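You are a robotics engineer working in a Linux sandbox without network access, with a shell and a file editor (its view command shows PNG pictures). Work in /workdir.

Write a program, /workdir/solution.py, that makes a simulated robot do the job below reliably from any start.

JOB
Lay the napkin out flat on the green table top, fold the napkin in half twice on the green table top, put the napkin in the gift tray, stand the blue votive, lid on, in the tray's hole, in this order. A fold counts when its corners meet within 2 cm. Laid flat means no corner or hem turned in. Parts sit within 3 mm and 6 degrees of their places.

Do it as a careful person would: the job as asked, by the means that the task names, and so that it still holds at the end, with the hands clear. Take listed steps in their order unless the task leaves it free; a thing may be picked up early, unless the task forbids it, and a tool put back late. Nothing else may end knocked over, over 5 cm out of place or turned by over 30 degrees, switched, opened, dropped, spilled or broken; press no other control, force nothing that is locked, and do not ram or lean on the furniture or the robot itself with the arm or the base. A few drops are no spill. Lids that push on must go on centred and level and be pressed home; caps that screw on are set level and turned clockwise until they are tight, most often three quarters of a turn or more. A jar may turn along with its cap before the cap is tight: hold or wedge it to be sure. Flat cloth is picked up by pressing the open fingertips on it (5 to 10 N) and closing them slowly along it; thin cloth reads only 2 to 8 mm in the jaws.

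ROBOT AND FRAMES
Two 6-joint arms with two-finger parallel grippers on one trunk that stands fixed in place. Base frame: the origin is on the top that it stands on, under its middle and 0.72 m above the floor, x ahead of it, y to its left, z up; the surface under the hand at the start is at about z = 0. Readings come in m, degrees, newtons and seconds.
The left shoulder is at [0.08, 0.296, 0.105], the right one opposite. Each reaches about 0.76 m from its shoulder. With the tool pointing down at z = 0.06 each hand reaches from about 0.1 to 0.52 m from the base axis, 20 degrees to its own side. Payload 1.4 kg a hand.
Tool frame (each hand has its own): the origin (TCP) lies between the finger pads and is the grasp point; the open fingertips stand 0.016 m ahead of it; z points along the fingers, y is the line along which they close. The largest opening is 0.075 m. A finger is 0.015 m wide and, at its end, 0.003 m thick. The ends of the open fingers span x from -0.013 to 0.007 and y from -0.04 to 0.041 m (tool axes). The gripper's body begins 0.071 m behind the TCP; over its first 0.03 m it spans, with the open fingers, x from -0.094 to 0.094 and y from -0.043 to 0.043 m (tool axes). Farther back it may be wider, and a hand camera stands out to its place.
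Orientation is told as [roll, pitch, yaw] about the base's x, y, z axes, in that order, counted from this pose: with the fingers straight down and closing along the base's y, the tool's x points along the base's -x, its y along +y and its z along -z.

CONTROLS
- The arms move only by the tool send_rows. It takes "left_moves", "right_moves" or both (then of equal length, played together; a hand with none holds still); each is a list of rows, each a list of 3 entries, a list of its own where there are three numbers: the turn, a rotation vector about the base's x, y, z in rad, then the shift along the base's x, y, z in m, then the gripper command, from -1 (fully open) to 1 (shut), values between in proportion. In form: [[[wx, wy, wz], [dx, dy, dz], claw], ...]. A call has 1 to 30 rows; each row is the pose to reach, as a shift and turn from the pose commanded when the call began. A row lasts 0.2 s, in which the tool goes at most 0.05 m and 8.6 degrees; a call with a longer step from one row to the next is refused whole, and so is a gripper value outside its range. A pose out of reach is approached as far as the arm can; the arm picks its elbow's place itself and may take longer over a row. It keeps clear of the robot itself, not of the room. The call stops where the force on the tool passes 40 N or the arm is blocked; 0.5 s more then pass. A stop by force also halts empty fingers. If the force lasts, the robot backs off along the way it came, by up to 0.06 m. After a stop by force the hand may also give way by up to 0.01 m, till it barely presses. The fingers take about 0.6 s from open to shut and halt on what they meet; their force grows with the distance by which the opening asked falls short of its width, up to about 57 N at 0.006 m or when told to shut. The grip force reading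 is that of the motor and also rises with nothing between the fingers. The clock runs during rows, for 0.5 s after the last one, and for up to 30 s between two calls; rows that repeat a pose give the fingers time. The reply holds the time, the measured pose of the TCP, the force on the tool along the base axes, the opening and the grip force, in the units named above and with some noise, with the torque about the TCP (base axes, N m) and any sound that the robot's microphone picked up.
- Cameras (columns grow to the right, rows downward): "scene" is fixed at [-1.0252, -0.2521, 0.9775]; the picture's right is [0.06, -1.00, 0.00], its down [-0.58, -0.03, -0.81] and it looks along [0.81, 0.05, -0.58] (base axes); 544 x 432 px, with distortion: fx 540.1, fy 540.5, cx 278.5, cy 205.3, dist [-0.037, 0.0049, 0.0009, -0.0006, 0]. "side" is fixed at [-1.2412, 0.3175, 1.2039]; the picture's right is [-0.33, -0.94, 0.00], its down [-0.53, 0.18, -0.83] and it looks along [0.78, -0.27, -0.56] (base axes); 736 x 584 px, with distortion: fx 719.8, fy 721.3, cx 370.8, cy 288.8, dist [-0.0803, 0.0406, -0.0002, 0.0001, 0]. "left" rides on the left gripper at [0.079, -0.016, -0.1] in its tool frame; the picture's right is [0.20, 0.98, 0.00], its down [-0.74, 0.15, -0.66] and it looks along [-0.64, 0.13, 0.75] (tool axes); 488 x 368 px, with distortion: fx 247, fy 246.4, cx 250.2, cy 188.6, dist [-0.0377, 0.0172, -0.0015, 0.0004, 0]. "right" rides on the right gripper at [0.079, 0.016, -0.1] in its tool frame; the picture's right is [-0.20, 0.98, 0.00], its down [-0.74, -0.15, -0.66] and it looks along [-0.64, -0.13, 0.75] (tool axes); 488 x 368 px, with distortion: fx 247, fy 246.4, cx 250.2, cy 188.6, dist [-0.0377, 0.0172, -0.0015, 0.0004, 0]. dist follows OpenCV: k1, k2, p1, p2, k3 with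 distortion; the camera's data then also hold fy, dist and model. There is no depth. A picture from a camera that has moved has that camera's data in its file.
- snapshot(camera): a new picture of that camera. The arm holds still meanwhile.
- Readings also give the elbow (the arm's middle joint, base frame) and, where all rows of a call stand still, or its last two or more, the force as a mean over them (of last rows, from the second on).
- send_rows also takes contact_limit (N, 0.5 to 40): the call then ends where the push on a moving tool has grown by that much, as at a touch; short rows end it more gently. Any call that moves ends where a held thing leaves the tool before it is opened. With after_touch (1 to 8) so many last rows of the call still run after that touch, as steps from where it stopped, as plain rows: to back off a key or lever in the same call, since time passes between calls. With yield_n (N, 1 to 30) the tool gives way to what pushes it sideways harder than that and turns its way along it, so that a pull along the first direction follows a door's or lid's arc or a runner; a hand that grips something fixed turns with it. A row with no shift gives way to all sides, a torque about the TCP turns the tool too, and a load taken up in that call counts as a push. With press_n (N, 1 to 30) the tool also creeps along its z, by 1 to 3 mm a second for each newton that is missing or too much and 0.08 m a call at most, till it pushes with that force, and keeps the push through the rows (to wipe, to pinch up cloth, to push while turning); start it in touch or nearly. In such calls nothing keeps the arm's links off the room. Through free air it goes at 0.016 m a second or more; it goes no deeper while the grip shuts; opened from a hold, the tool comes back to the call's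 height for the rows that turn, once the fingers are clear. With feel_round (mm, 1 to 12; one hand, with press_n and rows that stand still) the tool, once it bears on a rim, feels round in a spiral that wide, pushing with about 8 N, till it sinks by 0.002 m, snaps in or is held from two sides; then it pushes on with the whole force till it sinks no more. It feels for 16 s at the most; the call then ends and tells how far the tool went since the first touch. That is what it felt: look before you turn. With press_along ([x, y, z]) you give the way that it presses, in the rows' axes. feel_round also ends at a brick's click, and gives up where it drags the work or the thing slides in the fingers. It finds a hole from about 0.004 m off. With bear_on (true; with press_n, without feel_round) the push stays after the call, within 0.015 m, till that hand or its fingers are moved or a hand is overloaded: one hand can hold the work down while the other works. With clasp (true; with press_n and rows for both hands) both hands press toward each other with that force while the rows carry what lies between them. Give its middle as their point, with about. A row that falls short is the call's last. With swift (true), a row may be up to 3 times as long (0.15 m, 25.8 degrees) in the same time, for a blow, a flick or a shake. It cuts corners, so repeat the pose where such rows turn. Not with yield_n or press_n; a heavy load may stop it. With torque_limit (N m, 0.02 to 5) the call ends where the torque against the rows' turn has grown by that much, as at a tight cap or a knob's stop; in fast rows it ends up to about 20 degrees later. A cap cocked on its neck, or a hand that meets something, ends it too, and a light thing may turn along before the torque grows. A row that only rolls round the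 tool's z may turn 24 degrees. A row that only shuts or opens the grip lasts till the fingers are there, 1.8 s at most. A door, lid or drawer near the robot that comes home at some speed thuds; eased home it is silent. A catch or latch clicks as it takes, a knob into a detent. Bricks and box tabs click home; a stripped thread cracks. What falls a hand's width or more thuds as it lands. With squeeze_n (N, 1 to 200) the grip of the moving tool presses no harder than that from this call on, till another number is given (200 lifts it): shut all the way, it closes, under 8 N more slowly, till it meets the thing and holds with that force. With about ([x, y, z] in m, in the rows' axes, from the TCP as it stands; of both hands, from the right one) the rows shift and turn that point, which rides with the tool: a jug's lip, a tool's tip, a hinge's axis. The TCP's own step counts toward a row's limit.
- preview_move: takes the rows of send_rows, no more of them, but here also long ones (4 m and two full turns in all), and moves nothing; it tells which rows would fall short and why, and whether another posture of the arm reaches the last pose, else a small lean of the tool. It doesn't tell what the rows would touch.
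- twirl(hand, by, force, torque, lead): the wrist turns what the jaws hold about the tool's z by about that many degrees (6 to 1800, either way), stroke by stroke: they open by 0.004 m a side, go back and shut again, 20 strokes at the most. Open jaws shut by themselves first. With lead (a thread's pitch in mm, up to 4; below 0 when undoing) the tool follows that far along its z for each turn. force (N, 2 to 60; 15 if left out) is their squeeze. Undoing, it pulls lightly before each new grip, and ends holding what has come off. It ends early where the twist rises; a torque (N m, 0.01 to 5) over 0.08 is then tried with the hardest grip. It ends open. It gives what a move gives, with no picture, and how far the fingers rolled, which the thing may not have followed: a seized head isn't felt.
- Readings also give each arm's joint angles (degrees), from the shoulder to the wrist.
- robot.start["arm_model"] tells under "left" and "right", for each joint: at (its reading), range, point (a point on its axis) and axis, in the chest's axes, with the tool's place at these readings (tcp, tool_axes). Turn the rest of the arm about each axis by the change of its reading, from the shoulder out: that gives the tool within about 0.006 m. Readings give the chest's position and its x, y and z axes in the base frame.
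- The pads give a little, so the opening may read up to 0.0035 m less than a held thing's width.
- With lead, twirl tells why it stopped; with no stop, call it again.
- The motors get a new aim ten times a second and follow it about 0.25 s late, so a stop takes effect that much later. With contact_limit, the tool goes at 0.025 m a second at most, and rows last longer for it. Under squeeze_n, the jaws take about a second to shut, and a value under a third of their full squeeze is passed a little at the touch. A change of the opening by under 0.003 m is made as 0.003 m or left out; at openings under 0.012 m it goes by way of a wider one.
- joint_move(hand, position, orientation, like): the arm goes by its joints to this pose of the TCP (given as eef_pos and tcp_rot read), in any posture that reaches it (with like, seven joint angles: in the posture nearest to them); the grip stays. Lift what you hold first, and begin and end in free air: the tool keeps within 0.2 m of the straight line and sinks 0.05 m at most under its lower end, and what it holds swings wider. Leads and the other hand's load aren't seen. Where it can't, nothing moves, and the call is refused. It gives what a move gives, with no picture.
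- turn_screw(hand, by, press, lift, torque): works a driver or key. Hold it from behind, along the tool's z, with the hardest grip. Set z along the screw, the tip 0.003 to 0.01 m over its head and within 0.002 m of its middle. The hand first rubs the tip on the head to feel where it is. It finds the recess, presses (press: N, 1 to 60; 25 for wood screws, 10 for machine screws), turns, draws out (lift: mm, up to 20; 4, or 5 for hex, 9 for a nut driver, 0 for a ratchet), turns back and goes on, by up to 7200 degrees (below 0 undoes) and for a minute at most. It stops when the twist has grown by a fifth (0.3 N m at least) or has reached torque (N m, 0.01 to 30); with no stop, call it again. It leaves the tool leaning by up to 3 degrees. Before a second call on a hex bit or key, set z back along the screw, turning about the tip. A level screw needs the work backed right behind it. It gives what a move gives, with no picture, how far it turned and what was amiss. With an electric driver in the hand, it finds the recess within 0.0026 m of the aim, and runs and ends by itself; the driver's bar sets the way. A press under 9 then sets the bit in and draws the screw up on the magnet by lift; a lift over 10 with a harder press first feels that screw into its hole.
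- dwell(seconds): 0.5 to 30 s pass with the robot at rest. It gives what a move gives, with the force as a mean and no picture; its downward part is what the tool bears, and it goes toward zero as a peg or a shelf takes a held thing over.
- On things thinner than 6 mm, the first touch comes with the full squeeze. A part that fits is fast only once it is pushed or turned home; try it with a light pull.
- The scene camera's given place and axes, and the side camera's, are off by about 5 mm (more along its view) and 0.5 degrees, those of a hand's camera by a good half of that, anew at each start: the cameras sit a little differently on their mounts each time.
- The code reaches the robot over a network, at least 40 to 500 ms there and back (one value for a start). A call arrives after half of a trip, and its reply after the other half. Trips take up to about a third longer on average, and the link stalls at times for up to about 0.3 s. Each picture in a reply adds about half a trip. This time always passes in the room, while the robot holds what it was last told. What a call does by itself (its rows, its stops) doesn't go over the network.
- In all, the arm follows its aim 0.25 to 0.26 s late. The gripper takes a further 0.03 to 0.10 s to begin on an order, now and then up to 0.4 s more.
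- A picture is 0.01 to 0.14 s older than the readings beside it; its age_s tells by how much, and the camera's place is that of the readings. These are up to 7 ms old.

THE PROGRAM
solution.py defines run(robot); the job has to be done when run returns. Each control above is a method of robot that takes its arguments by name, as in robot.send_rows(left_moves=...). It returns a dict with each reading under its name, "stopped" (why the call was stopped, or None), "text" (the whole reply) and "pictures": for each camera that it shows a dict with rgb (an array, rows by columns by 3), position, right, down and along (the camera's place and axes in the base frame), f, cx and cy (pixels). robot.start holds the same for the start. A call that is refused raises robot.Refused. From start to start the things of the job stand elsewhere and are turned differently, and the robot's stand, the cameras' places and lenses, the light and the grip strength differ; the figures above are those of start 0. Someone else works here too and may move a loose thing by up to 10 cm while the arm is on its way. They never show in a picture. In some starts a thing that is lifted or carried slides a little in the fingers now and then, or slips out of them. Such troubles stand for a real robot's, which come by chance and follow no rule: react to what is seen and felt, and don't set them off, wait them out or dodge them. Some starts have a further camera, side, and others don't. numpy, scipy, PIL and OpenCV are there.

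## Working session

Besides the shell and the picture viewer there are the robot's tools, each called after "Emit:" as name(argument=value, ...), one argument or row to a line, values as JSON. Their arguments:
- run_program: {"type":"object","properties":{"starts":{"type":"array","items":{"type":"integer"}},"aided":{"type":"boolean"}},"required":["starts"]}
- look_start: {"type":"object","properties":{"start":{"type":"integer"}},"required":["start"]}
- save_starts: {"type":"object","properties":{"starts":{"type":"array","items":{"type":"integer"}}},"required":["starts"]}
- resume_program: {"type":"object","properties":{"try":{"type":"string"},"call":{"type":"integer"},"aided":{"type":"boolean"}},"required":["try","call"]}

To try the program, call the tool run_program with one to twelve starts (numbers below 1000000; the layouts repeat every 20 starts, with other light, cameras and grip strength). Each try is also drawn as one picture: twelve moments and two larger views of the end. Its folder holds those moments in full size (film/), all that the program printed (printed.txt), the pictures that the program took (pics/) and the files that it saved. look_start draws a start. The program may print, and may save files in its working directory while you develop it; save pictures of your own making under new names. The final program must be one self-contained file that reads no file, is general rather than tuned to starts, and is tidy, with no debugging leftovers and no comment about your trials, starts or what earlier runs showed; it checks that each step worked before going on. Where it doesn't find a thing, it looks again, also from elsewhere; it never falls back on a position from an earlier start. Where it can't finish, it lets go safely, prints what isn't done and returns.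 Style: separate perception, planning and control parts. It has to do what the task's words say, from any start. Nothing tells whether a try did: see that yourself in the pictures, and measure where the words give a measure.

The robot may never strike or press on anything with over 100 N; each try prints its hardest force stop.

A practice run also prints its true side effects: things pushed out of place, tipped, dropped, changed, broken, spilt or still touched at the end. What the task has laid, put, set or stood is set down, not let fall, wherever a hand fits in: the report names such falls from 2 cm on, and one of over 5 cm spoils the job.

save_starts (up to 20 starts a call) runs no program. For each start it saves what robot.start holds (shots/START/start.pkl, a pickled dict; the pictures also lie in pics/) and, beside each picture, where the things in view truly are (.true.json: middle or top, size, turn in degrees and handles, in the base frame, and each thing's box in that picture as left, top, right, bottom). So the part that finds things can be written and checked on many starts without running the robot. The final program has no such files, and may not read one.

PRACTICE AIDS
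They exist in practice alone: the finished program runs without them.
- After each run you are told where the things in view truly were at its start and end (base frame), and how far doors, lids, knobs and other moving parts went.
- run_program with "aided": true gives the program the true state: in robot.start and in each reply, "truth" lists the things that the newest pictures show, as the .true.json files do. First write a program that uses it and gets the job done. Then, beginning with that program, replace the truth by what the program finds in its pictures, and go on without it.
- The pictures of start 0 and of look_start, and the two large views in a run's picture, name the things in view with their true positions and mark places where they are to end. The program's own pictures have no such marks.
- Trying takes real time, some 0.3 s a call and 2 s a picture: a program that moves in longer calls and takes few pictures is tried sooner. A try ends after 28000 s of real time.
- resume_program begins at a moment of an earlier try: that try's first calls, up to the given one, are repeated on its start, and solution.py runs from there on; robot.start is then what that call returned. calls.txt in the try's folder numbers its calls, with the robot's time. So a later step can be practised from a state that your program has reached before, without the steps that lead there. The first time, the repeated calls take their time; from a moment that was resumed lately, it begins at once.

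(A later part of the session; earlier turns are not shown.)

```bash
cd /workdir && wc -l src/*.py lib/*.py && cat solution.py
```

```text
    98 src/a_head.py
   248 src/b_kin.py
   184 src/c_motion.py
    82 src/d_camera.py
    46 src/e_viewplan.py
   106 src/f_colour.py
   123 src/g_calib.py
    58 src/h_eyes.py
   195 src/i_cloth.py
   171 src/i_things.py
    97 src/j_grip.py
   123 src/k_flatplan.py
   105 src/k_foldplan.py
    40 src/k_partplan.py
   207 src/m_hands.py
   144 src/n_parts.py
   139 src/p_job.py
    28 lib/cam.py
    22 lib/cview.py
    38 lib/dev.py
    22 lib/draw.py
     6 lib/ed.py
    81 lib/exp.py
    32 lib/f2.py
    40 lib/fake.py
     7 lib/hs.py
     9 lib/last.py
    51 lib/posefit.py
    78 lib/rob.py
    17 lib/show.py
    44 lib/sv.py
    11 lib/tv.py
   117 lib/x.py
  2769 total
import sys; sys.path.insert(0,'/workdir/lib')
from x import *
import traceback
def run(robot):
    J=setup(robot);m,H=J.motion,J.hands
    C=lambda:np.array(J.K['kin']['own_corners'])
    try:
        n=J.flatten(J.survey_anew());log('FLAT',J.lies_flat(n),J.K['kin']['lies_open'],J.clock())
        if n.area>.85*SIDE**2:
            ok,n=J.fold(first_fold,n);log('FOLD1',ok,fold_gaps(C()),mm(n.quadrangle()),J.clock())
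            if ok:ok,n=J.fold(second_fold,n);log('FOLD2',ok,spread_of(C()),mm(n.quadrangle()),J.clock())
            if ok:
                ok=J.put_in_tray(n);J.eyes.tag='tray';J.eyes.look({Rr:disc_points(J.tray.place,.17)});log('TRAY',ok,spread_of(C()),mm(C()),J.clock())
    except Exception: log(traceback.format_exc())
```

```bash
cd /workdir && cat src/p_job.py && cat src/k_flatplan.py
```

```text
class Job:
    """The steps of the job, each checked by looking."""

    ROUNDS, TRIES = 7, 4

    def __init__(self, motion, eyes):
        self.motion, self.eyes = motion, eyes
        self.hands, self.parts = Hands(motion, eyes), Parts(motion, eyes)
        self.tray = self.votive = self.lid = None

    def survey(self, region):
        """Looks at the napkin, which is expected in that region, until its whole outline has been seen."""
        napkin = ClothMap([0.2, 0.0], 0.4, self.eyes.open_table)
        middle = region[:, 1].mean()
        targets = {h: region[SIGN[h] * (region[:, 1] - middle) > -0.03] for h in HANDS}
        for count in range(4):
            for view in self.eyes.look(targets):
                napkin.add(view)
            rim = napkin.unseen_rim()
            if napkin.area < 0.004:
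                targets = {h: disc_points([0.2, SIGN[h] * (0.1 + 0.08 * count)], 0.22) for h in HANDS}
            elif len(rim) < 60:
                break
            else:
                targets = {self.parts.nearest_hand(np.median(rim, axis=0)): rim[::len(rim) // 24]}
        if napkin.area < 0.004:
            raise Unfinished("the napkin was not found")
        return napkin

    def survey_anew(self):
        scene = ClothView(self.eyes.picture("scene"), [0.2, 0.0], 0.4, self.eyes.open_table, z=0.02)
        return self.survey(disc_points(np.median(scene.points[scene.cloth], axis=0) if scene.area > 0.002 else [0.2, 0.0], 0.17))

    @staticmethod
    def lies_flat(napkin):
        box = napkin.quadrangle()
        sides = np.linalg.norm(box - np.roll(box, 1, 0), axis=1)
        corners = [c.point for c in napkin.corners() if c.score > 0.15]
        return (napkin.area > 0.92 * SIDE ** 2 and np.all(np.abs(sides - SIDE) < 0.016) and len(corners) >= 4
                and cdist(box, corners).min(1).max() < 0.016)

    def flatten(self, napkin):
        tried = []
        for _ in range(self.ROUNDS):
            if self.lies_flat(napkin):
                break
            spread = best_spread(napkin, self.motion.arms, tried)
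            streak = None if spread else best_streak(napkin, self.motion.arms, tried)
            if spread and self.hands.spread(spread, napkin):
                napkin, tried = self.survey(spread.region()), [spread.lay.places(min(spread.widest, SIDE))]
            elif streak and self.hands.streak(*streak, napkin):
                napkin, tried = self.survey(disc_points([0.22, 0.0], 0.2)), []
            elif spread or streak:
                tried.append([hold.point for hold in spread.holds] if spread else [streak[1].place])
                napkin = self.survey_anew()
            else:
                raise Unfinished("the napkin is out of reach")
        return napkin

    def fold(self, plan, napkin):
        fold = plan(napkin.quadrangle())
        done = self.hands.fold(fold, napkin)
        end = fold.lay[-1]
        length = np.linalg.norm(fold.pinches["left"].place - fold.pinches["right"].place) + 0.06
        region = np.array([at_height(end.centre + a * length / 2 * heading(end.line) + b * heading(fold.trail), 0.0)
                           for a in np.linspace(-1, 1, 5) for b in (-0.02, 0.07, 0.16)])
        return done, self.survey(region)

    def find_tray(self):
        self.tray = self.parts.search("tray", lambda view: view.tray(), 0.15, self.tray)[0]

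    def see_tray(self, view):
        self.tray = view.tray(self.tray) or view.tray() or self.tray
        return self.tray

    def put_in_tray(self, napkin):
        self.find_tray()
        hand = self.parts.nearest_hand(self.tray.place)
        self.hands.park(OTHER[hand])
        delivery = Delivery(self.motion.arms[hand], napkin.quadrangle(), self.tray)
        if delivery.slide:
            self.hands.slide(hand, delivery, napkin)
            napkin = self.survey(disc_points(delivery.slide_end.point[:2] - 0.065 * heading(delivery.yaw), 0.12))
            self.hands.park(OTHER[hand])
            delivery = Delivery(self.motion.arms[hand], napkin.quadrangle(), self.tray)
        return self.hands.deliver(hand, delivery, napkin, self.tray, lambda: self.see_tray(self.parts.see(hand)))

    def move_part(self, shape, pose, fin_yaw, target, clear, hover, force, home):
        """Takes the lid or the votive and seats it at the place that `target` tells, from a picture or from memory.
        Returns whether it has been let go there."""
        parts, hand = self.parts, self.parts.nearest_hand(pose.place)
        cost, q = part_grip(self.motion.arms[hand], shape, pose, fin_yaw)
        held = parts.take(hand, shape, pose, q) if np.isfinite(cost) else None
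        if held is None:
            return False
        for _ in range(3):
            if parts.carry(hand, shape, held, target(None), clear):
                held, place = parts.lower(hand, shape, held, target, [hover, hover])
                if place is not None and parts.seat(hand, held, place, force, home):
                    parts.let_go(hand, shape)
                    return True
            if not parts.holds(hand, shape):
                break
        parts.set_back(hand, shape, held, pose.place)
        return False

    def lid_seat(self, view):
        found = view and (view.round_thing_near(VOTIVE, self.votive) or view.round_thing(VOTIVE))
        self.votive = found or self.votive
        return self.votive.place + UP * LID_SEAT if found or not view else None

    def hole_floor(self, view):
        hole = view and view.hole(self.see_tray(view))
        return (hole.place if hole else self.tray.at(HOLE_MIDDLE)) + UP * (TRAY_FLOOR - HOLE_MIDDLE[2])

    def put_lid_on(self):
        parts = self.parts
        for _ in range(self.TRIES):
            self.votive = parts.search("votive", lambda view: view.round_thing(VOTIVE), 0.03, self.votive)[0]
            self.lid, view = parts.search("lid", lambda view: view.round_thing(LID), 0.03, self.lid)
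            if self.move_part(LID, self.lid, view.fin_yaw(self.lid), self.lid_seat, 0.088, 0.02, 10, -0.002):
                shut = parts.see(parts.nearest_hand(self.votive.place)).round_thing_near(SHUT_VOTIVE, self.votive)
                if shut:
                    self.votive = shut
                    return
        raise Unfinished("the lid is not on the votive")

    def stand_votive(self):
        parts = self.parts
        for _ in range(self.TRIES):
            self.find_tray()
            self.votive = parts.search("votive", lambda view: view.round_thing(SHUT_VOTIVE), 0.03, self.votive)[0]
            if self.move_part(SHUT_VOTIVE, self.votive, None, self.hole_floor, 0.058, 0.036, 6, 0.005):
                view = parts.see(parts.nearest_hand(self.tray.place))
                place = self.hole_floor(None)
                standing = view.round_thing_near(SHUT_VOTIVE, Pose(place))
                if standing and np.linalg.norm(standing.place - place) < 0.01:
                    return
        raise Unfinished("the votive does not stand in the tray's hole")
class Lay:
    """A way to lay the cloth down: the held edge runs along y through `point`, with that share of it on the first
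    hold's side, and the rest trails from it away from the robot (`trail` 1) or toward it (-1)."""

    def __init__(self, point, share, trail, worth=1.0):
        self.point, self.share, self.trail, self.worth = np.array(point), share, trail, worth
        self.line, self.hands = -trail * np.pi / 2, HANDS[::trail]

    def places(self, width):
        return [self.point + (s - self.share) * width * heading(self.line) for s in (0, 1)]


NEAR_LAY, FAR_LAY = Lay([0.064, 0.0], 0.5, 1), Lay([0.34, 0.0], 0.5, -1, 0.6)       # between the mast and the sill
CORNER_LAYS = Lay([0.064, 0.125], 0, 1), Lay([0.064, -0.125], 1, 1)       # the side at the held corner stays in reach


class Spread:
    """Two holds on one edge, the cloth lying to the left of the way from the first to the second. They are
    surely `width` apart on the cloth, and at most `widest`. `promise` tells how much spreading them will do."""

    def __init__(self, holds, width, widest, promise, lays):
        self.holds, self.width, self.widest, self.promise, self.lays = holds, width, widest, promise, lays
        self.carry = self.lay = None

    def plan(self, arms):
        """Chooses how to lay the cloth down and how to hold it; returns the worth of that."""
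        line, best = bearing(self.holds[1].point - self.holds[0].point), 0.0
        for lay in self.lays:
            swing = wrap(lay.line - line)
            if abs(swing) < np.radians(115) and lay.worth > best:
                goals = [hold.moved(place, swing + wrap(line + back - hold.line))
                         for hold, place, back in zip(self.holds, lay.places(self.widest), (0.0, np.pi))]
                carry = Carry(arms, dict(zip(lay.hands, self.holds)), dict(zip(lay.hands, goals)))
                worth = lay.worth / (1 + 0.03 * carry.cost)
                if worth > best:
                    best, self.carry, self.lay = worth, carry, lay
        return self.promise * best

    def region(self):
        """Points all over where the cloth will lie."""
        first, second = self.lay.places(min(self.widest, SIDE) + 0.04)
        return np.array([at_height(first + (second - first) * a + [self.lay.trail * SIDE * b, 0.0], 0.0)
                         for a in np.linspace(0, 1, 5) for b in np.linspace(0, 1, 5) if a in (0, 1) or b in (0, 0.5, 1)])


def hold_at_end(napkin, point, line):
    """A hold where the outline comes to an end, be that a corner or not."""
    points = napkin.points[:, :2]
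    return Hold(point, bearing(points[np.linalg.norm(points - point, axis=1) < 0.05].mean(0) - point), line, care=1.0)


def outermost(napkin, direction, line):
    """A hold at the end of the cloth that lies farthest in that direction."""
    return hold_at_end(napkin, napkin.points[np.argmax(napkin.points[:, :2] @ heading(direction)), :2], line)


def corner_spreads(napkin, corners):
    """Spreads by two corners that may be neighbours: they lay the napkin out."""
    for a, b in itertools.permutations(corners, 2):
        apart, line = np.linalg.norm(b.point - a.point), bearing(b.point - a.point)
        holds = Hold.at_corner(a, 0), Hold.at_corner(b, 1)
        askew = max(abs(wrap(holds[0].line - line)), abs(wrap(holds[1].line - line - np.pi)))
        if not 0.22 < apart < SIDE + 0.02 or askew > np.radians(55):
            continue
        off = np.linalg.norm(napkin.edge_from(a, 0) - b.point, axis=1)
        length = max(np.argmin(off) * TopView.CELL, apart) if off.min(initial=1.0) < 0.01 else max(apart, SIDE - 0.03)
        stripes_agree = (a.hemmed_side, b.hemmed_side) == ((0, 1) if a.hem == b.hem else (1, 0))
        promise = (a.score * b.score) ** 0.25 * np.interp(SIDE - length, [0.0, 0.035, 0.09], [1.7, 1.0, 0.6])
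        width = SIDE if stripes_agree and length > SIDE - 0.01 else min(apart, SIDE)
        yield Spread(holds, width, SIDE, promise * (1.0 if stripes_agree else 0.6) / (1 + 0.3 * askew), [NEAR_LAY, FAR_LAY])


def edge_spreads(napkin, corners):
    """Spreads by a corner and the far end of one of its edges: they bare the edge on its other side."""
    for corner, side in itertools.product(corners, (0, 1)):
        edge, sense = napkin.edge_from(corner, side), 1 - 2 * side
        end = max(edge, key=lambda point: point @ heading(bearing(corner.sides[side]) + 0.1 * sense), default=corner.point)
        apart, line = np.linalg.norm(end - corner.point), bearing(end - corner.point)
        bend = sense * wrap(line - bearing(corner.sides[side]))
        if apart > 0.21 and np.radians(-20) < bend < np.radians(36):
            holds = Hold.at_corner(corner, side), hold_at_end(napkin, end, line + np.pi)
            promise = corner.score ** 0.6 * np.interp(apart, [0.21, 0.28], [0.6, 0.9]) * (1 - (bend / np.radians(55)) ** 2)
            yield Spread(holds[::sense], min(apart, SIDE + 0.02), SIDE + 0.02, promise, [CORNER_LAYS[side], FAR_LAY])


def blind_spreads(napkin):
    """Spreads by the two ends of a heap: a corner then hangs lowest, and comes to lie open toward the robot."""
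    for line in np.radians([90, 70, 110, 50, 130, 30, 150]):
        holds = outermost(napkin, line + np.pi, line), outermost(napkin, line, line + np.pi)
        apart = np.linalg.norm(holds[1].point - holds[0].point)
        if apart > 0.19:
            promise = (0.4 + 0.5 * min(apart, SIDE)) * np.interp(napkin.area / SIDE ** 2, [0.4, 0.7], [1.0, 0.5])
            yield Spread(holds, min(apart, SIDE), SIDE + 0.06, promise, [FAR_LAY])


def best_spread(napkin, arms, tried):
    """The most promising spread that the arms can make, or None. The pairs of points in `tried` have been of little use."""
    heaped = napkin.area < 0.31 * SIDE ** 2
    corners = [c for c in napkin.corners() if c.score > (0.9 if heaped else 0.15)][:6]
    spreads = [*corner_spreads(napkin, corners), *edge_spreads(napkin, corners), *blind_spreads(napkin)]
    for spread in spreads:
        points = [hold.point for hold in spread.holds]
        spread.promise *= 0.6 ** sum(cdist(points, pair).min(1).max() < 0.05 for pair in tried)
    best, best_worth = None, 0.08
    for spread in sorted(spreads, key=lambda s: -s.promise):
        if spread.promise > best_worth:
            worth = spread.plan(arms)
            if worth > best_worth:
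                best, best_worth = spread, worth
    return best


def best_streak(napkin, arms, tried):
    """The hand and the pinch for picking the cloth up by one end, or None."""
    options = []
    for direction, (hand, arm) in itertools.product(YAWS[::3], arms.items()):
        hold = outermost(napkin, direction, direction + np.pi)
        grips = Grips(arm, hold)
        if len(grips.q):
            stale = sum(cdist([hold.point], pair).min() < 0.05 for pair in tried)
            outlying = np.linalg.norm(hold.point - napkin.points[:, :2].mean(0))
            options.append((0.2 * grips.costs[0] + stale - 5 * outlying, hand, hold.pinch(grips.axes[0])))
    return min(options, key=lambda option: option[0])[1:] if options else None
```

```bash
cd /workdir && cat src/m_hands.py
```

```text
class Hands:
    """What the hands do with cloth."""

    PINCH_PRESS, RELEASE_PRESS, SQUEEZE = 7, 3, 52
    THINNEST, TIGHT = 0.0004, 0.0045       # openings: with any cloth, and with all layers clamped
    FARTHEST = 0.38                        # hanging cloth stays in front of the sill

    def __init__(self, motion, eyes):
        self.motion, self.eyes = motion, eyes

    def park(self, hand, aside=0.12, roll=0.0):
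        """Takes the hand out of the other one's way, to that far outside its own foot."""
        motion, arm = self.motion, self.motion.arms[hand]
        point = at_height(arm.chain.foot + [0.15, SIGN[hand] * aside], 0.15)
        motion.travel({hand: arm.reach(point, arm.easy_axes(point, arm.facing(point) + roll)[None])[0][0]}, FULL_OPENING)

    def holds_cloth(self, *hands):
        return all(self.THINNEST < self.motion.reading(h, "opening") < 0.02 for h in hands)

    def easy_move(self, hand, point, yaw):
        """A move to the point with a yaw as near to that one as the wrist allows."""
        arm, point = self.motion.arms[hand], np.array(point, float)
        facing = arm.facing(point)
        return Move(point, arm.easy_axes(point, facing + np.clip(wrap(yaw - facing), -1.9, 1.9)))

    def through(self, stages, **options):
        """Takes both hands through the stages; returns whether they got there with the cloth."""
        return not self.motion.go({h: [stage[h] for stage in stages] for h in HANDS}, **options) and self.holds_cloth(*HANDS)

    def press(self, moves, force, speed=0.18, **options):
        """Sets the fingers on the table just below them and plays the moves, keeping up their push."""
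        motion = self.motion
        paths = motion.plan(moves, speed, least_rows=3)[0]
        motion.play({h: [(motion.aimed_joints(h), motion.opening[h])] * 5 + path for h, path in paths.items()},
                    rest=1, press_n=force, press_along=[0, 0, -1], **options)

    def hover(self, pinches):
        """Brings the open hands above their pinches."""
        postures, neighbour = {}, None
        for hand, pinch in pinches.items():
            arm = self.motion.arms[hand]
            q, reached = arm.reach(at_height(pinch.place, 0.004), pinch.axes[None])
            postures[hand], miss = arm.follow(at_height(pinch.place, 0.07), pinch.axes, q[0], neighbour)
            neighbour = arm.balls(postures[hand])
            if not reached[0] or miss > 0.02:
                return False
        return not self.motion.travel(postures, FULL_OPENING, floor=0.06)

    def look_again(self, hand, pinch, napkin):
        """Aims the pinch anew from close by. Returns whether the cloth is still where it was."""
        view = self.eyes.picture(hand)
        if pinch.corner:
            corners = ClothView(view, pinch.corner.point, 0.08, self.eyes.open_table).corners()
            offsets = [c.point - pinch.corner.point for c in corners if c.score > 0.6 * pinch.corner.score]
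            offset = min(offsets, key=np.linalg.norm, default=np.ones(2))
            if np.linalg.norm(offset) < 0.012:
                pinch.place = pinch.place + offset
                return True
        return not napkin.has_moved(view, 0.02 if napkin.area < 0.31 * SIDE ** 2 else 0.007)

    def come_down(self, pinches, napkin):
        """Brings the open fingers down onto the cloth. With a map of the napkin, the hands look first."""
        if not self.hover(pinches) or napkin and not all(self.look_again(h, p, napkin) for h, p in pinches.items()):
            return False
        return not self.motion.go({h: [Move(tip_over(p.place, z, p.axes), p.axes, p.opening) for z in (0.02, 0.006)]
                                   for h, p in pinches.items()}, speed=0.12, least_rows=2)

    def pinch(self, pinches, napkin=None):
        """Pinches up the cloth; returns whether all the hands hold it."""
        motion = self.motion
        if not self.come_down(pinches, napkin):
            return False
        self.press({h: [Move(motion.aim(h)[0] + at_height(p.gather, 0.0) * share, opening=p.opening * (1 - share))
                        for share in (0.5, 1.0)] for h, p in pinches.items()}, self.PINCH_PRESS, squeeze_n=self.SQUEEZE)
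        return self.holds_cloth(*pinches)

    def unpinch(self, pinches, wider=0.014):
        """Undoes pinches on the table, the fingers wiping the cloth back to where they took it from."""
        motion = self.motion
        self.press({h: [Move(motion.aim(h)[0] - at_height(p.gather, 0.0) * share * (1 + wider / p.opening),
                             opening=(p.opening + wider) * share) for share in (0.4, 0.7, 1.0)] for h, p in pinches.items()},
                   self.RELEASE_PRESS)

    def put_down(self, pinches):
        """Lowers whatever the hands hold to the table and lets go."""
        motion = self.motion
        shut = {h: p for h, p in pinches.items() if motion.opening[h] < 0.02}
        if shut and all(motion.aim(h)[0][2] < 0.02 for h in shut):
            return self.unpinch(shut, wider=0.004)
        for hand in sorted(shut, key=self.holds_cloth):
            point, axes = motion.aim(hand)
            if self.holds_cloth(hand):
                motion.go({hand: self.easy_move(hand, [np.clip(point[0] - point[2], 0.14, 0.28), point[1], 0.012], yaw_of(axes))})
            motion.go({hand: Move(opening=Hold.OPENING)}, least_rows=3)
            self.park(hand)

    def streak(self, hand, pinch, napkin):
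        """Hangs the cloth from one pinch and draws it out across the middle of the table."""
        motion, sign = self.motion, SIGN[hand]
        self.park(OTHER[hand])
        if self.pinch({hand: pinch}, napkin):
            point, axes = motion.aim(hand)
            way = [at_height(point, 0.12)] + [[0.22, sign * y, z] for y, z in ((-0.14, 0.4), (0.0, 0.2), (0.13, 0.04), (0.17, 0.012))]
            if not motion.go({hand: [self.easy_move(hand, place, yaw_of(axes)) for place in way]}, speed=0.22):
                motion.go({hand: Move(opening=Hold.OPENING)}, least_rows=3)
                return True
        self.put_down({hand: pinch})
        return False

    def spread(self, spread, napkin):
        """Hangs the cloth from two pinches, draws it taut and lays it down."""
        if self.pinch(spread.carry.take, napkin) and self._hang_and_lay(spread):
            self.unpinch(spread.carry.lay)
            return True
        self.put_down(spread.carry.take)
        return False

    def _hang_and_lay(self, spread):
        motion, carry, trail = self.motion, spread.carry, np.array([spread.lay.trail, 0.0])
        points, yaws = {h: motion.aim(h)[0] for h in HANDS}, {h: yaw_of(motion.aim(h)[1]) for h in HANDS}
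        ends = {h: p.place + p.gather for h, p in carry.lay.items()}
        taken, laid = (points["left"] - points["right"])[:2], ends["left"] - ends["right"]
        middle, end = (points["left"] + points["right"])[:2] / 2, (ends["left"] + ends["right"]) / 2
        widest = np.linalg.norm(laid) - 0.002
        gap = max(widest - (spread.widest - spread.width), min(np.linalg.norm(taken), widest))
        swing = wrap(bearing(laid) - bearing(taken))

        def both(centre, z, gap, done=1.0):
            """The hands that share of the way through their turn; one that would be too far swings round the other."""
            across = gap * heading(bearing(taken) + done * swing)
            places = {h: centre + SIGN[h] * across / 2 for h in HANDS}
            near, far = sorted(HANDS, key=lambda h: places[h][0])
            places[near][0] = np.clip(places[near][0], 0.07, self.FARTHEST)
            ahead = min(abs(across[0]), self.FARTHEST - places[near][0])
            places[far] = places[near] + [ahead, SIGN[far] * np.sign(across[1]) * np.sqrt(gap ** 2 - ahead ** 2)]
            back = wrap(bearing(places["left"] - places["right"]) - bearing(across))
            return {h: self.easy_move(h, at_height(places[h], z), yaws[h] + done * carry.turns[h] + back) for h in HANDS}

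        whole = spread.width == spread.widest == SIDE        # else a corner may hang lower than a side is long
        over, top = np.array([0.21, end[1]]), 0.3 if whole else 0.335
        first_gap = min(np.linalg.norm(taken), gap)
        if not self.through([{h: Move(points[h] + UP * 0.04) for h in HANDS}, both((2 * middle + over) / 3, 0.15, first_gap, 0.35),
                             both((middle + 2 * over) / 3, 0.24, (first_gap + gap) / 2, 0.7), both(over, top, gap)], speed=0.2):
            return False
        if gap < widest - 0.004:
            taut = not self.through([both(over, top, widest)], contact_limit=7)
            gap = min(np.linalg.norm(motion.tip("left")[0] - motion.tip("right")[0]) - 0.008, widest) if taut else widest
        lowest = {h: Move(tip_over(end + SIGN[h] * gap / 2 * unit(laid), 0.008, p.axes), p.axes) for h, p in carry.lay.items()}
        low = {h: Move(move.point + at_height(0.009 * trail, 0.008), move.axes) for h, move in lowest.items()}
        start, touched = (0.283, 0.25) if whole else (0.305, 0.272)
        return (self.through([both(end + 0.27 * trail, top, gap), both(end + 0.304 * trail, start, gap)], speed=0.15, least_rows=3, rest=3)
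                and self.through([both(end + 0.25 * trail, touched, gap), both(end + 0.044 * trail, 0.035, gap), low, lowest], speed=0.17))

    def pinch_layers(self, hand, pinch, tilted, napkin):
        """Pinches up two layers. Their loop has a flat top that would keep the jaws apart,
        so it is laid over by tilting the hand before they shut."""
        motion = self.motion
        if not self.come_down({hand: pinch}, napkin):
            return False
        self.press({hand: [Move(opening=opening) for opening in (0.6 * pinch.opening, 0.011)]}, self.PINCH_PRESS + 1)
        place = motion.aim(hand)[0]
        leaning = Move(at_height(place - 0.004 * tilted[:, 2], 0.0095), tilted)
        for _ in range(3):
            motion.go({hand: [Move(at_height(place, 0.005), pinch.axes), Move(opening=0.014), leaning, Move(opening=0.0)]},
                      squeeze_n=self.SQUEEZE)
            if motion.reading(hand, "opening") < self.TIGHT:
                break
        return self.holds_cloth(hand) and not motion.go({hand: Move(at_height(place, 0.014))})

    def pinch_in_turn(self, fold, napkin):
        """For pinches too close for two upright hands: the right hand goes first and stays tilted out of the way."""
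        tilted = Abreast(fold.centre, fold.line, 0.0, -2, 42, fold.inward).axes("right")
        self.park("left", aside=-0.02, roll=-1.6)
        return self.pinch_layers("right", fold.pinches["right"], tilted, napkin) and self.pinch({"left": fold.pinches["left"]})

    def fold(self, fold, napkin):
        """Makes the fold; returns whether the cloth was held till it lay on the table."""
        motion = self.motion
        if self.pinch_in_turn(fold, napkin) if fold.inward else self.pinch(fold.pinches, napkin):
            gap = np.linalg.norm((motion.tip("left")[0] - motion.tip("right")[0])[:2]) + (0.002 if fold.inward else 0.006)
            lift, lay = ([{h: stage.move(h, gap) for h in HANDS} for stage in stages] for stages in (fold.lift, fold.lay))
            if self.through(lift, speed=0.13, rest=2) and self.through(lay, speed=0.15):
                back = at_height(-heading(fold.trail), 0.0)
                motion.go({h: Move(motion.aim(h)[0] + 0.012 * back, opening=0.025) for h in HANDS}, least_rows=4)
                motion.go({h: [Move(motion.aim(h)[0] + 0.025 * back + UP * z) for z in (0.003, 0.06)] for h in HANDS}, speed=0.1)
                return True
        self.put_down(fold.pinches)
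        return False

    def slide(self, hand, delivery, napkin):
        """Draws the folded napkin along the table under the fingertips."""
        if self.come_down({hand: delivery.slide}, napkin):
            end = delivery.slide_end
            self.press({hand: Move(at_height(end.point, self.motion.aim(hand)[0][2]), end.axes)}, self.RELEASE_PRESS, speed=0.07)

    def deliver(self, hand, delivery, napkin, tray, find_tray):
        """Draws the folded napkin into the tray, which `find_tray` finds again on the way."""
        motion = self.motion
        if self.pinch({hand: delivery.pinch}, napkin) and not motion.go({hand: delivery.approach(tray)}, speed=0.15, rest=1):
            tray = find_tray()
            if self.holds_cloth(hand) and not motion.go({hand: delivery.entry(tray)}, speed=0.15):
                turned = yaw_of(motion.aim(hand)[1]) - delivery.yaw
                gather = turn(UP * turned)[:2, :2] @ delivery.pinch.gather
                self.unpinch({hand: Pinch(motion.aim(hand)[0], None, delivery.OPENING, gather)}, wider=0.004)
                return True
        self.put_down({hand: delivery.pinch})
        return False
```

Emit:
run_program(
  starts=[111,112,114,116,117,118],
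  aided=true,
)

```text
start 111: the program ran to its end; ended at 209 s after 99 calls; force stops 0; side effects: none; picture: runs/056_start111/film.png
truly, at the start (base frame, m): napkin middle [0.217, -0.062, 0.018], its own corners [[0.178, 0.025, 0.001], [0.277, -0.023, 0.006], [0.212, -0.122, 0.036], [0.228, -0.022, 0.038]], 23% lying open; gift tray top [0.21, -0.707, 0.005], turned 90.0 degrees; votive candle middle [0.076, -0.477, 0.027], turned -94.0 degrees; votive lid middle [0.022, -0.683, 0.015], turned -132.0 degrees; gift tray middle [0.21, -0.67, 0.014], turned -90.0 degrees; door lever middle [0.472, 0.561, 0.301], turned to -0.0 degrees (shut 0.0, open 40.0)
truly, at the end (base frame, m): napkin middle [0.16, -0.087, 0.015], its own corners [[0.174, 0.022, 0.013], [0.207, -0.146, 0.001], [0.145, -0.135, 0.034], [0.22, -0.072, 0.002]], 20% lying open; green table top top [0.198, -0.32, 0.0], turned 90.0 degrees; gift tray top [0.21, -0.707, 0.005], turned 90.0 degrees; votive candle middle [0.076, -0.477, 0.027], turned -94.0 degrees; votive lid middle [0.022, -0.683, 0.015], turned -132.0 degrees
truly, parts that move: door lever turns from 0 (shut) to 40 (open) degrees: -0 at the start, -0 to -0 on the way, -0 at the end

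start 112: the program ran to its end; ended at 244 s after 109 calls; force stops 0; side effects: none; picture: runs/056_start112/film.png
truly, at the start (base frame, m): napkin middle [0.188, -0.05, 0.02], its own corners [[0.196, 0.054, 0.001], [0.259, -0.029, 0.002], [0.159, -0.112, 0.031], [0.248, -0.025, 0.032]], 22% lying open; green table top top [0.199, -0.32, 0.0], turned 90.0 degrees; gift tray top [0.21, -0.707, 0.005], turned 90.0 degrees; votive candle middle [0.036, -0.545, 0.027], turned 51.0 degrees; votive lid middle [0.033, -0.699, 0.015], turned 88.0 degrees; gift tray middle [0.21, -0.67, 0.014], turned -90.0 degrees; door lever middle [0.472, 0.561, 0.301], turned to -0.0 degrees (shut 0.0, open 40.0)
truly, at the end (base frame, m): napkin middle [0.207, 0.0, 0.008], its own corners [[0.275, 0.113, 0.018], [0.09, 0.122, 0.001], [0.054, -0.145, 0.008], [0.341, -0.097, 0.001]], 71% lying open; green table top top [0.199, -0.32, 0.0], turned 90.0 degrees; gift tray top [0.21, -0.707, 0.005], turned 90.0 degrees; votive candle middle [0.036, -0.545, 0.027], turned 51.0 degrees; votive lid middle [0.033, -0.699, 0.015], turned 88.0 degrees
truly, parts that move: door lever turns from 0 (shut) to 40 (open) degrees: -0 at the start, -0 to -0 on the way, -0 at the end

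start 114: the program ran to its end; ended at 266 s after 113 calls; force stops 1, the hardest at 49 N; side effects: none; picture: runs/056_start114/film.png
truly, at the start (base frame, m): napkin middle [0.154, -0.04, 0.018], its own corners [[0.105, 0.036, 0.001], [0.201, 0.016, 0.006], [0.183, -0.106, 0.037], [0.167, 0.019, 0.046]], 22% lying open; green table top top [0.198, -0.32, 0.0], turned 90.0 degrees; gift tray top [0.21, -0.707, 0.005], turned 90.0 degrees; votive candle middle [0.025, -0.567, 0.027], turned -104.0 degrees; votive lid middle [0.026, -0.754, 0.015], turned -2.0 degrees; gift tray middle [0.21, -0.67, 0.014], turned -90.0 degrees; door lever middle [0.472, 0.561, 0.301], turned to -0.0 degrees (shut 0.0, open 40.0)
truly, at the end (base frame, m): napkin middle [0.369, 0.015, 0.02], its own corners [[0.397, -0.009, 0.007], [0.362, 0.003, 0.001], [0.359, -0.121, 0.006], [0.367, -0.049, 0.001]], 18% lying open; green table top top [0.198, -0.32, 0.0], turned 90.0 degrees; gift tray top [0.21, -0.707, 0.005], turned 90.0 degrees; votive candle middle [0.025, -0.567, 0.027], turned -104.0 degrees; votive lid middle [0.026, -0.754, 0.015], turned -2.0 degrees
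truly, parts that move: door lever turns from 0 (shut) to 40 (open) degrees: -0 at the start, -0 to -0 on the way, -0 at the end

start 116: the program ran to its end; ended at 362 s after 159 calls; force stops 0; side effects: none; picture: runs/056_start116/film.png
truly, at the start (base frame, m): napkin middle [0.173, 0.003, 0.018], its own corners [[0.132, 0.09, 0.001], [0.229, 0.054, 0.004], [0.178, -0.069, 0.041], [0.212, 0.037, 0.027]], 23% lying open; gift tray top [0.21, -0.707, 0.005], turned 90.0 degrees; votive candle middle [0.019, -0.48, 0.027], turned 77.0 degrees; votive lid middle [0.034, -0.772, 0.015], turned -31.0 degrees; gift tray middle [0.21, -0.67, 0.014], turned -90.0 degrees; door lever middle [0.472, 0.561, 0.301], turned to -0.0 degrees (shut 0.0, open 40.0)
truly, at the end (base frame, m): napkin middle [0.215, -0.714, 0.015], its own corners [[0.303, -0.664, 0.007], [0.29, -0.644, 0.009], [0.277, -0.648, 0.026], [0.222, -0.636, 0.008]], 22% lying open; green table top top [0.198, -0.32, 0.0], turned 90.0 degrees; gift tray top [0.21, -0.707, 0.005], turned 90.0 degrees; votive candle middle [0.019, -0.48, 0.027], turned 77.0 degrees; votive lid middle [0.034, -0.772, 0.015], turned -31.0 degrees; gift tray middle [0.21, -0.67, 0.014], turned -90.0 degrees; door lever middle [0.472, 0.561, 0.301], turned to -0.0 degrees (shut 0.0, open 40.0)
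truly, parts that move: door lever turns from 0 (shut) to 40 (open) degrees: -0 at the start, -0 to -0 on the way, -0 at the end

start 117: the program ran to its end; ended at 226 s after 104 calls; force stops 0; side effects: none; picture: runs/056_start117/film.png
truly, at the start (base frame, m): napkin middle [0.207, -0.013, 0.016], its own corners [[0.198, 0.092, 0.001], [0.278, 0.022, 0.002], [0.113, -0.07, 0.001], [0.294, -0.002, 0.016]], 25% lying open; green table top top [0.198, -0.32, 0.0], turned 90.0 degrees; gift tray top [0.21, -0.707, 0.005], turned 90.0 degrees; votive candle middle [0.054, -0.468, 0.027], turned -45.0 degrees; votive lid middle [0.031, -0.591, 0.015], turned 166.0 degrees; gift tray middle [0.21, -0.67, 0.014], turned -90.0 degrees; door lever middle [0.472, 0.561, 0.301], turned to -0.0 degrees (shut 0.0, open 40.0)
truly, at the end (base frame, m): napkin middle [0.141, -0.004, 0.011], its own corners [[0.258, -0.013, 0.007], [0.075, -0.173, 0.001], [0.145, -0.014, 0.001], [0.088, 0.096, 0.001]], 45% lying open; green table top top [0.198, -0.32, 0.0], turned 90.0 degrees; gift tray top [0.21, -0.707, 0.005], turned 90.0 degrees; votive candle middle [0.054, -0.468, 0.027], turned -45.0 degrees; votive lid middle [0.031, -0.591, 0.015], turned 166.0 degrees
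truly, parts that move: door lever turns from 0 (shut) to 40 (open) degrees: -0 at the start, -0 to -0 on the way, -0 at the end

start 118: the program ran to its end; ended at 291 s after 115 calls; force stops 1, the hardest at 40 N; side effects: none; picture: runs/056_start118/film.png
truly, at the start (base frame, m): napkin middle [0.203, -0.004, 0.02], its own corners [[0.184, 0.088, 0.001], [0.266, 0.024, 0.011], [0.19, -0.061, 0.037], [0.212, 0.029, 0.038]], 21% lying open; green table top top [0.198, -0.32, 0.0], turned 90.0 degrees; gift tray top [0.21, -0.707, 0.005], turned 90.0 degrees; votive candle middle [0.035, -0.573, 0.027], turned 56.0 degrees; votive lid middle [0.024, -0.724, 0.015], turned -78.0 degrees; gift tray middle [0.21, -0.67, 0.014], turned -90.0 degrees; door lever middle [0.472, 0.561, 0.301], turned to -0.0 degrees (shut 0.0, open 40.0)
truly, at the end (base frame, m): napkin middle [0.259, -0.018, 0.011], its own corners [[0.306, 0.16, 0.005], [0.272, -0.022, 0.001], [0.117, -0.093, 0.001], [0.333, -0.098, 0.001]], 42% lying open; green table top top [0.198, -0.32, 0.0], turned 90.0 degrees; gift tray top [0.21, -0.707, 0.005], turned 90.0 degrees; votive candle middle [0.035, -0.573, 0.027], turned 56.0 degrees; votive lid middle [0.024, -0.724, 0.015], turned -78.0 degrees
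truly, parts that move: door lever turns from 0 (shut) to 40 (open) degrees: -0 at the start, -0 to -0 on the way, -0 at the end
```

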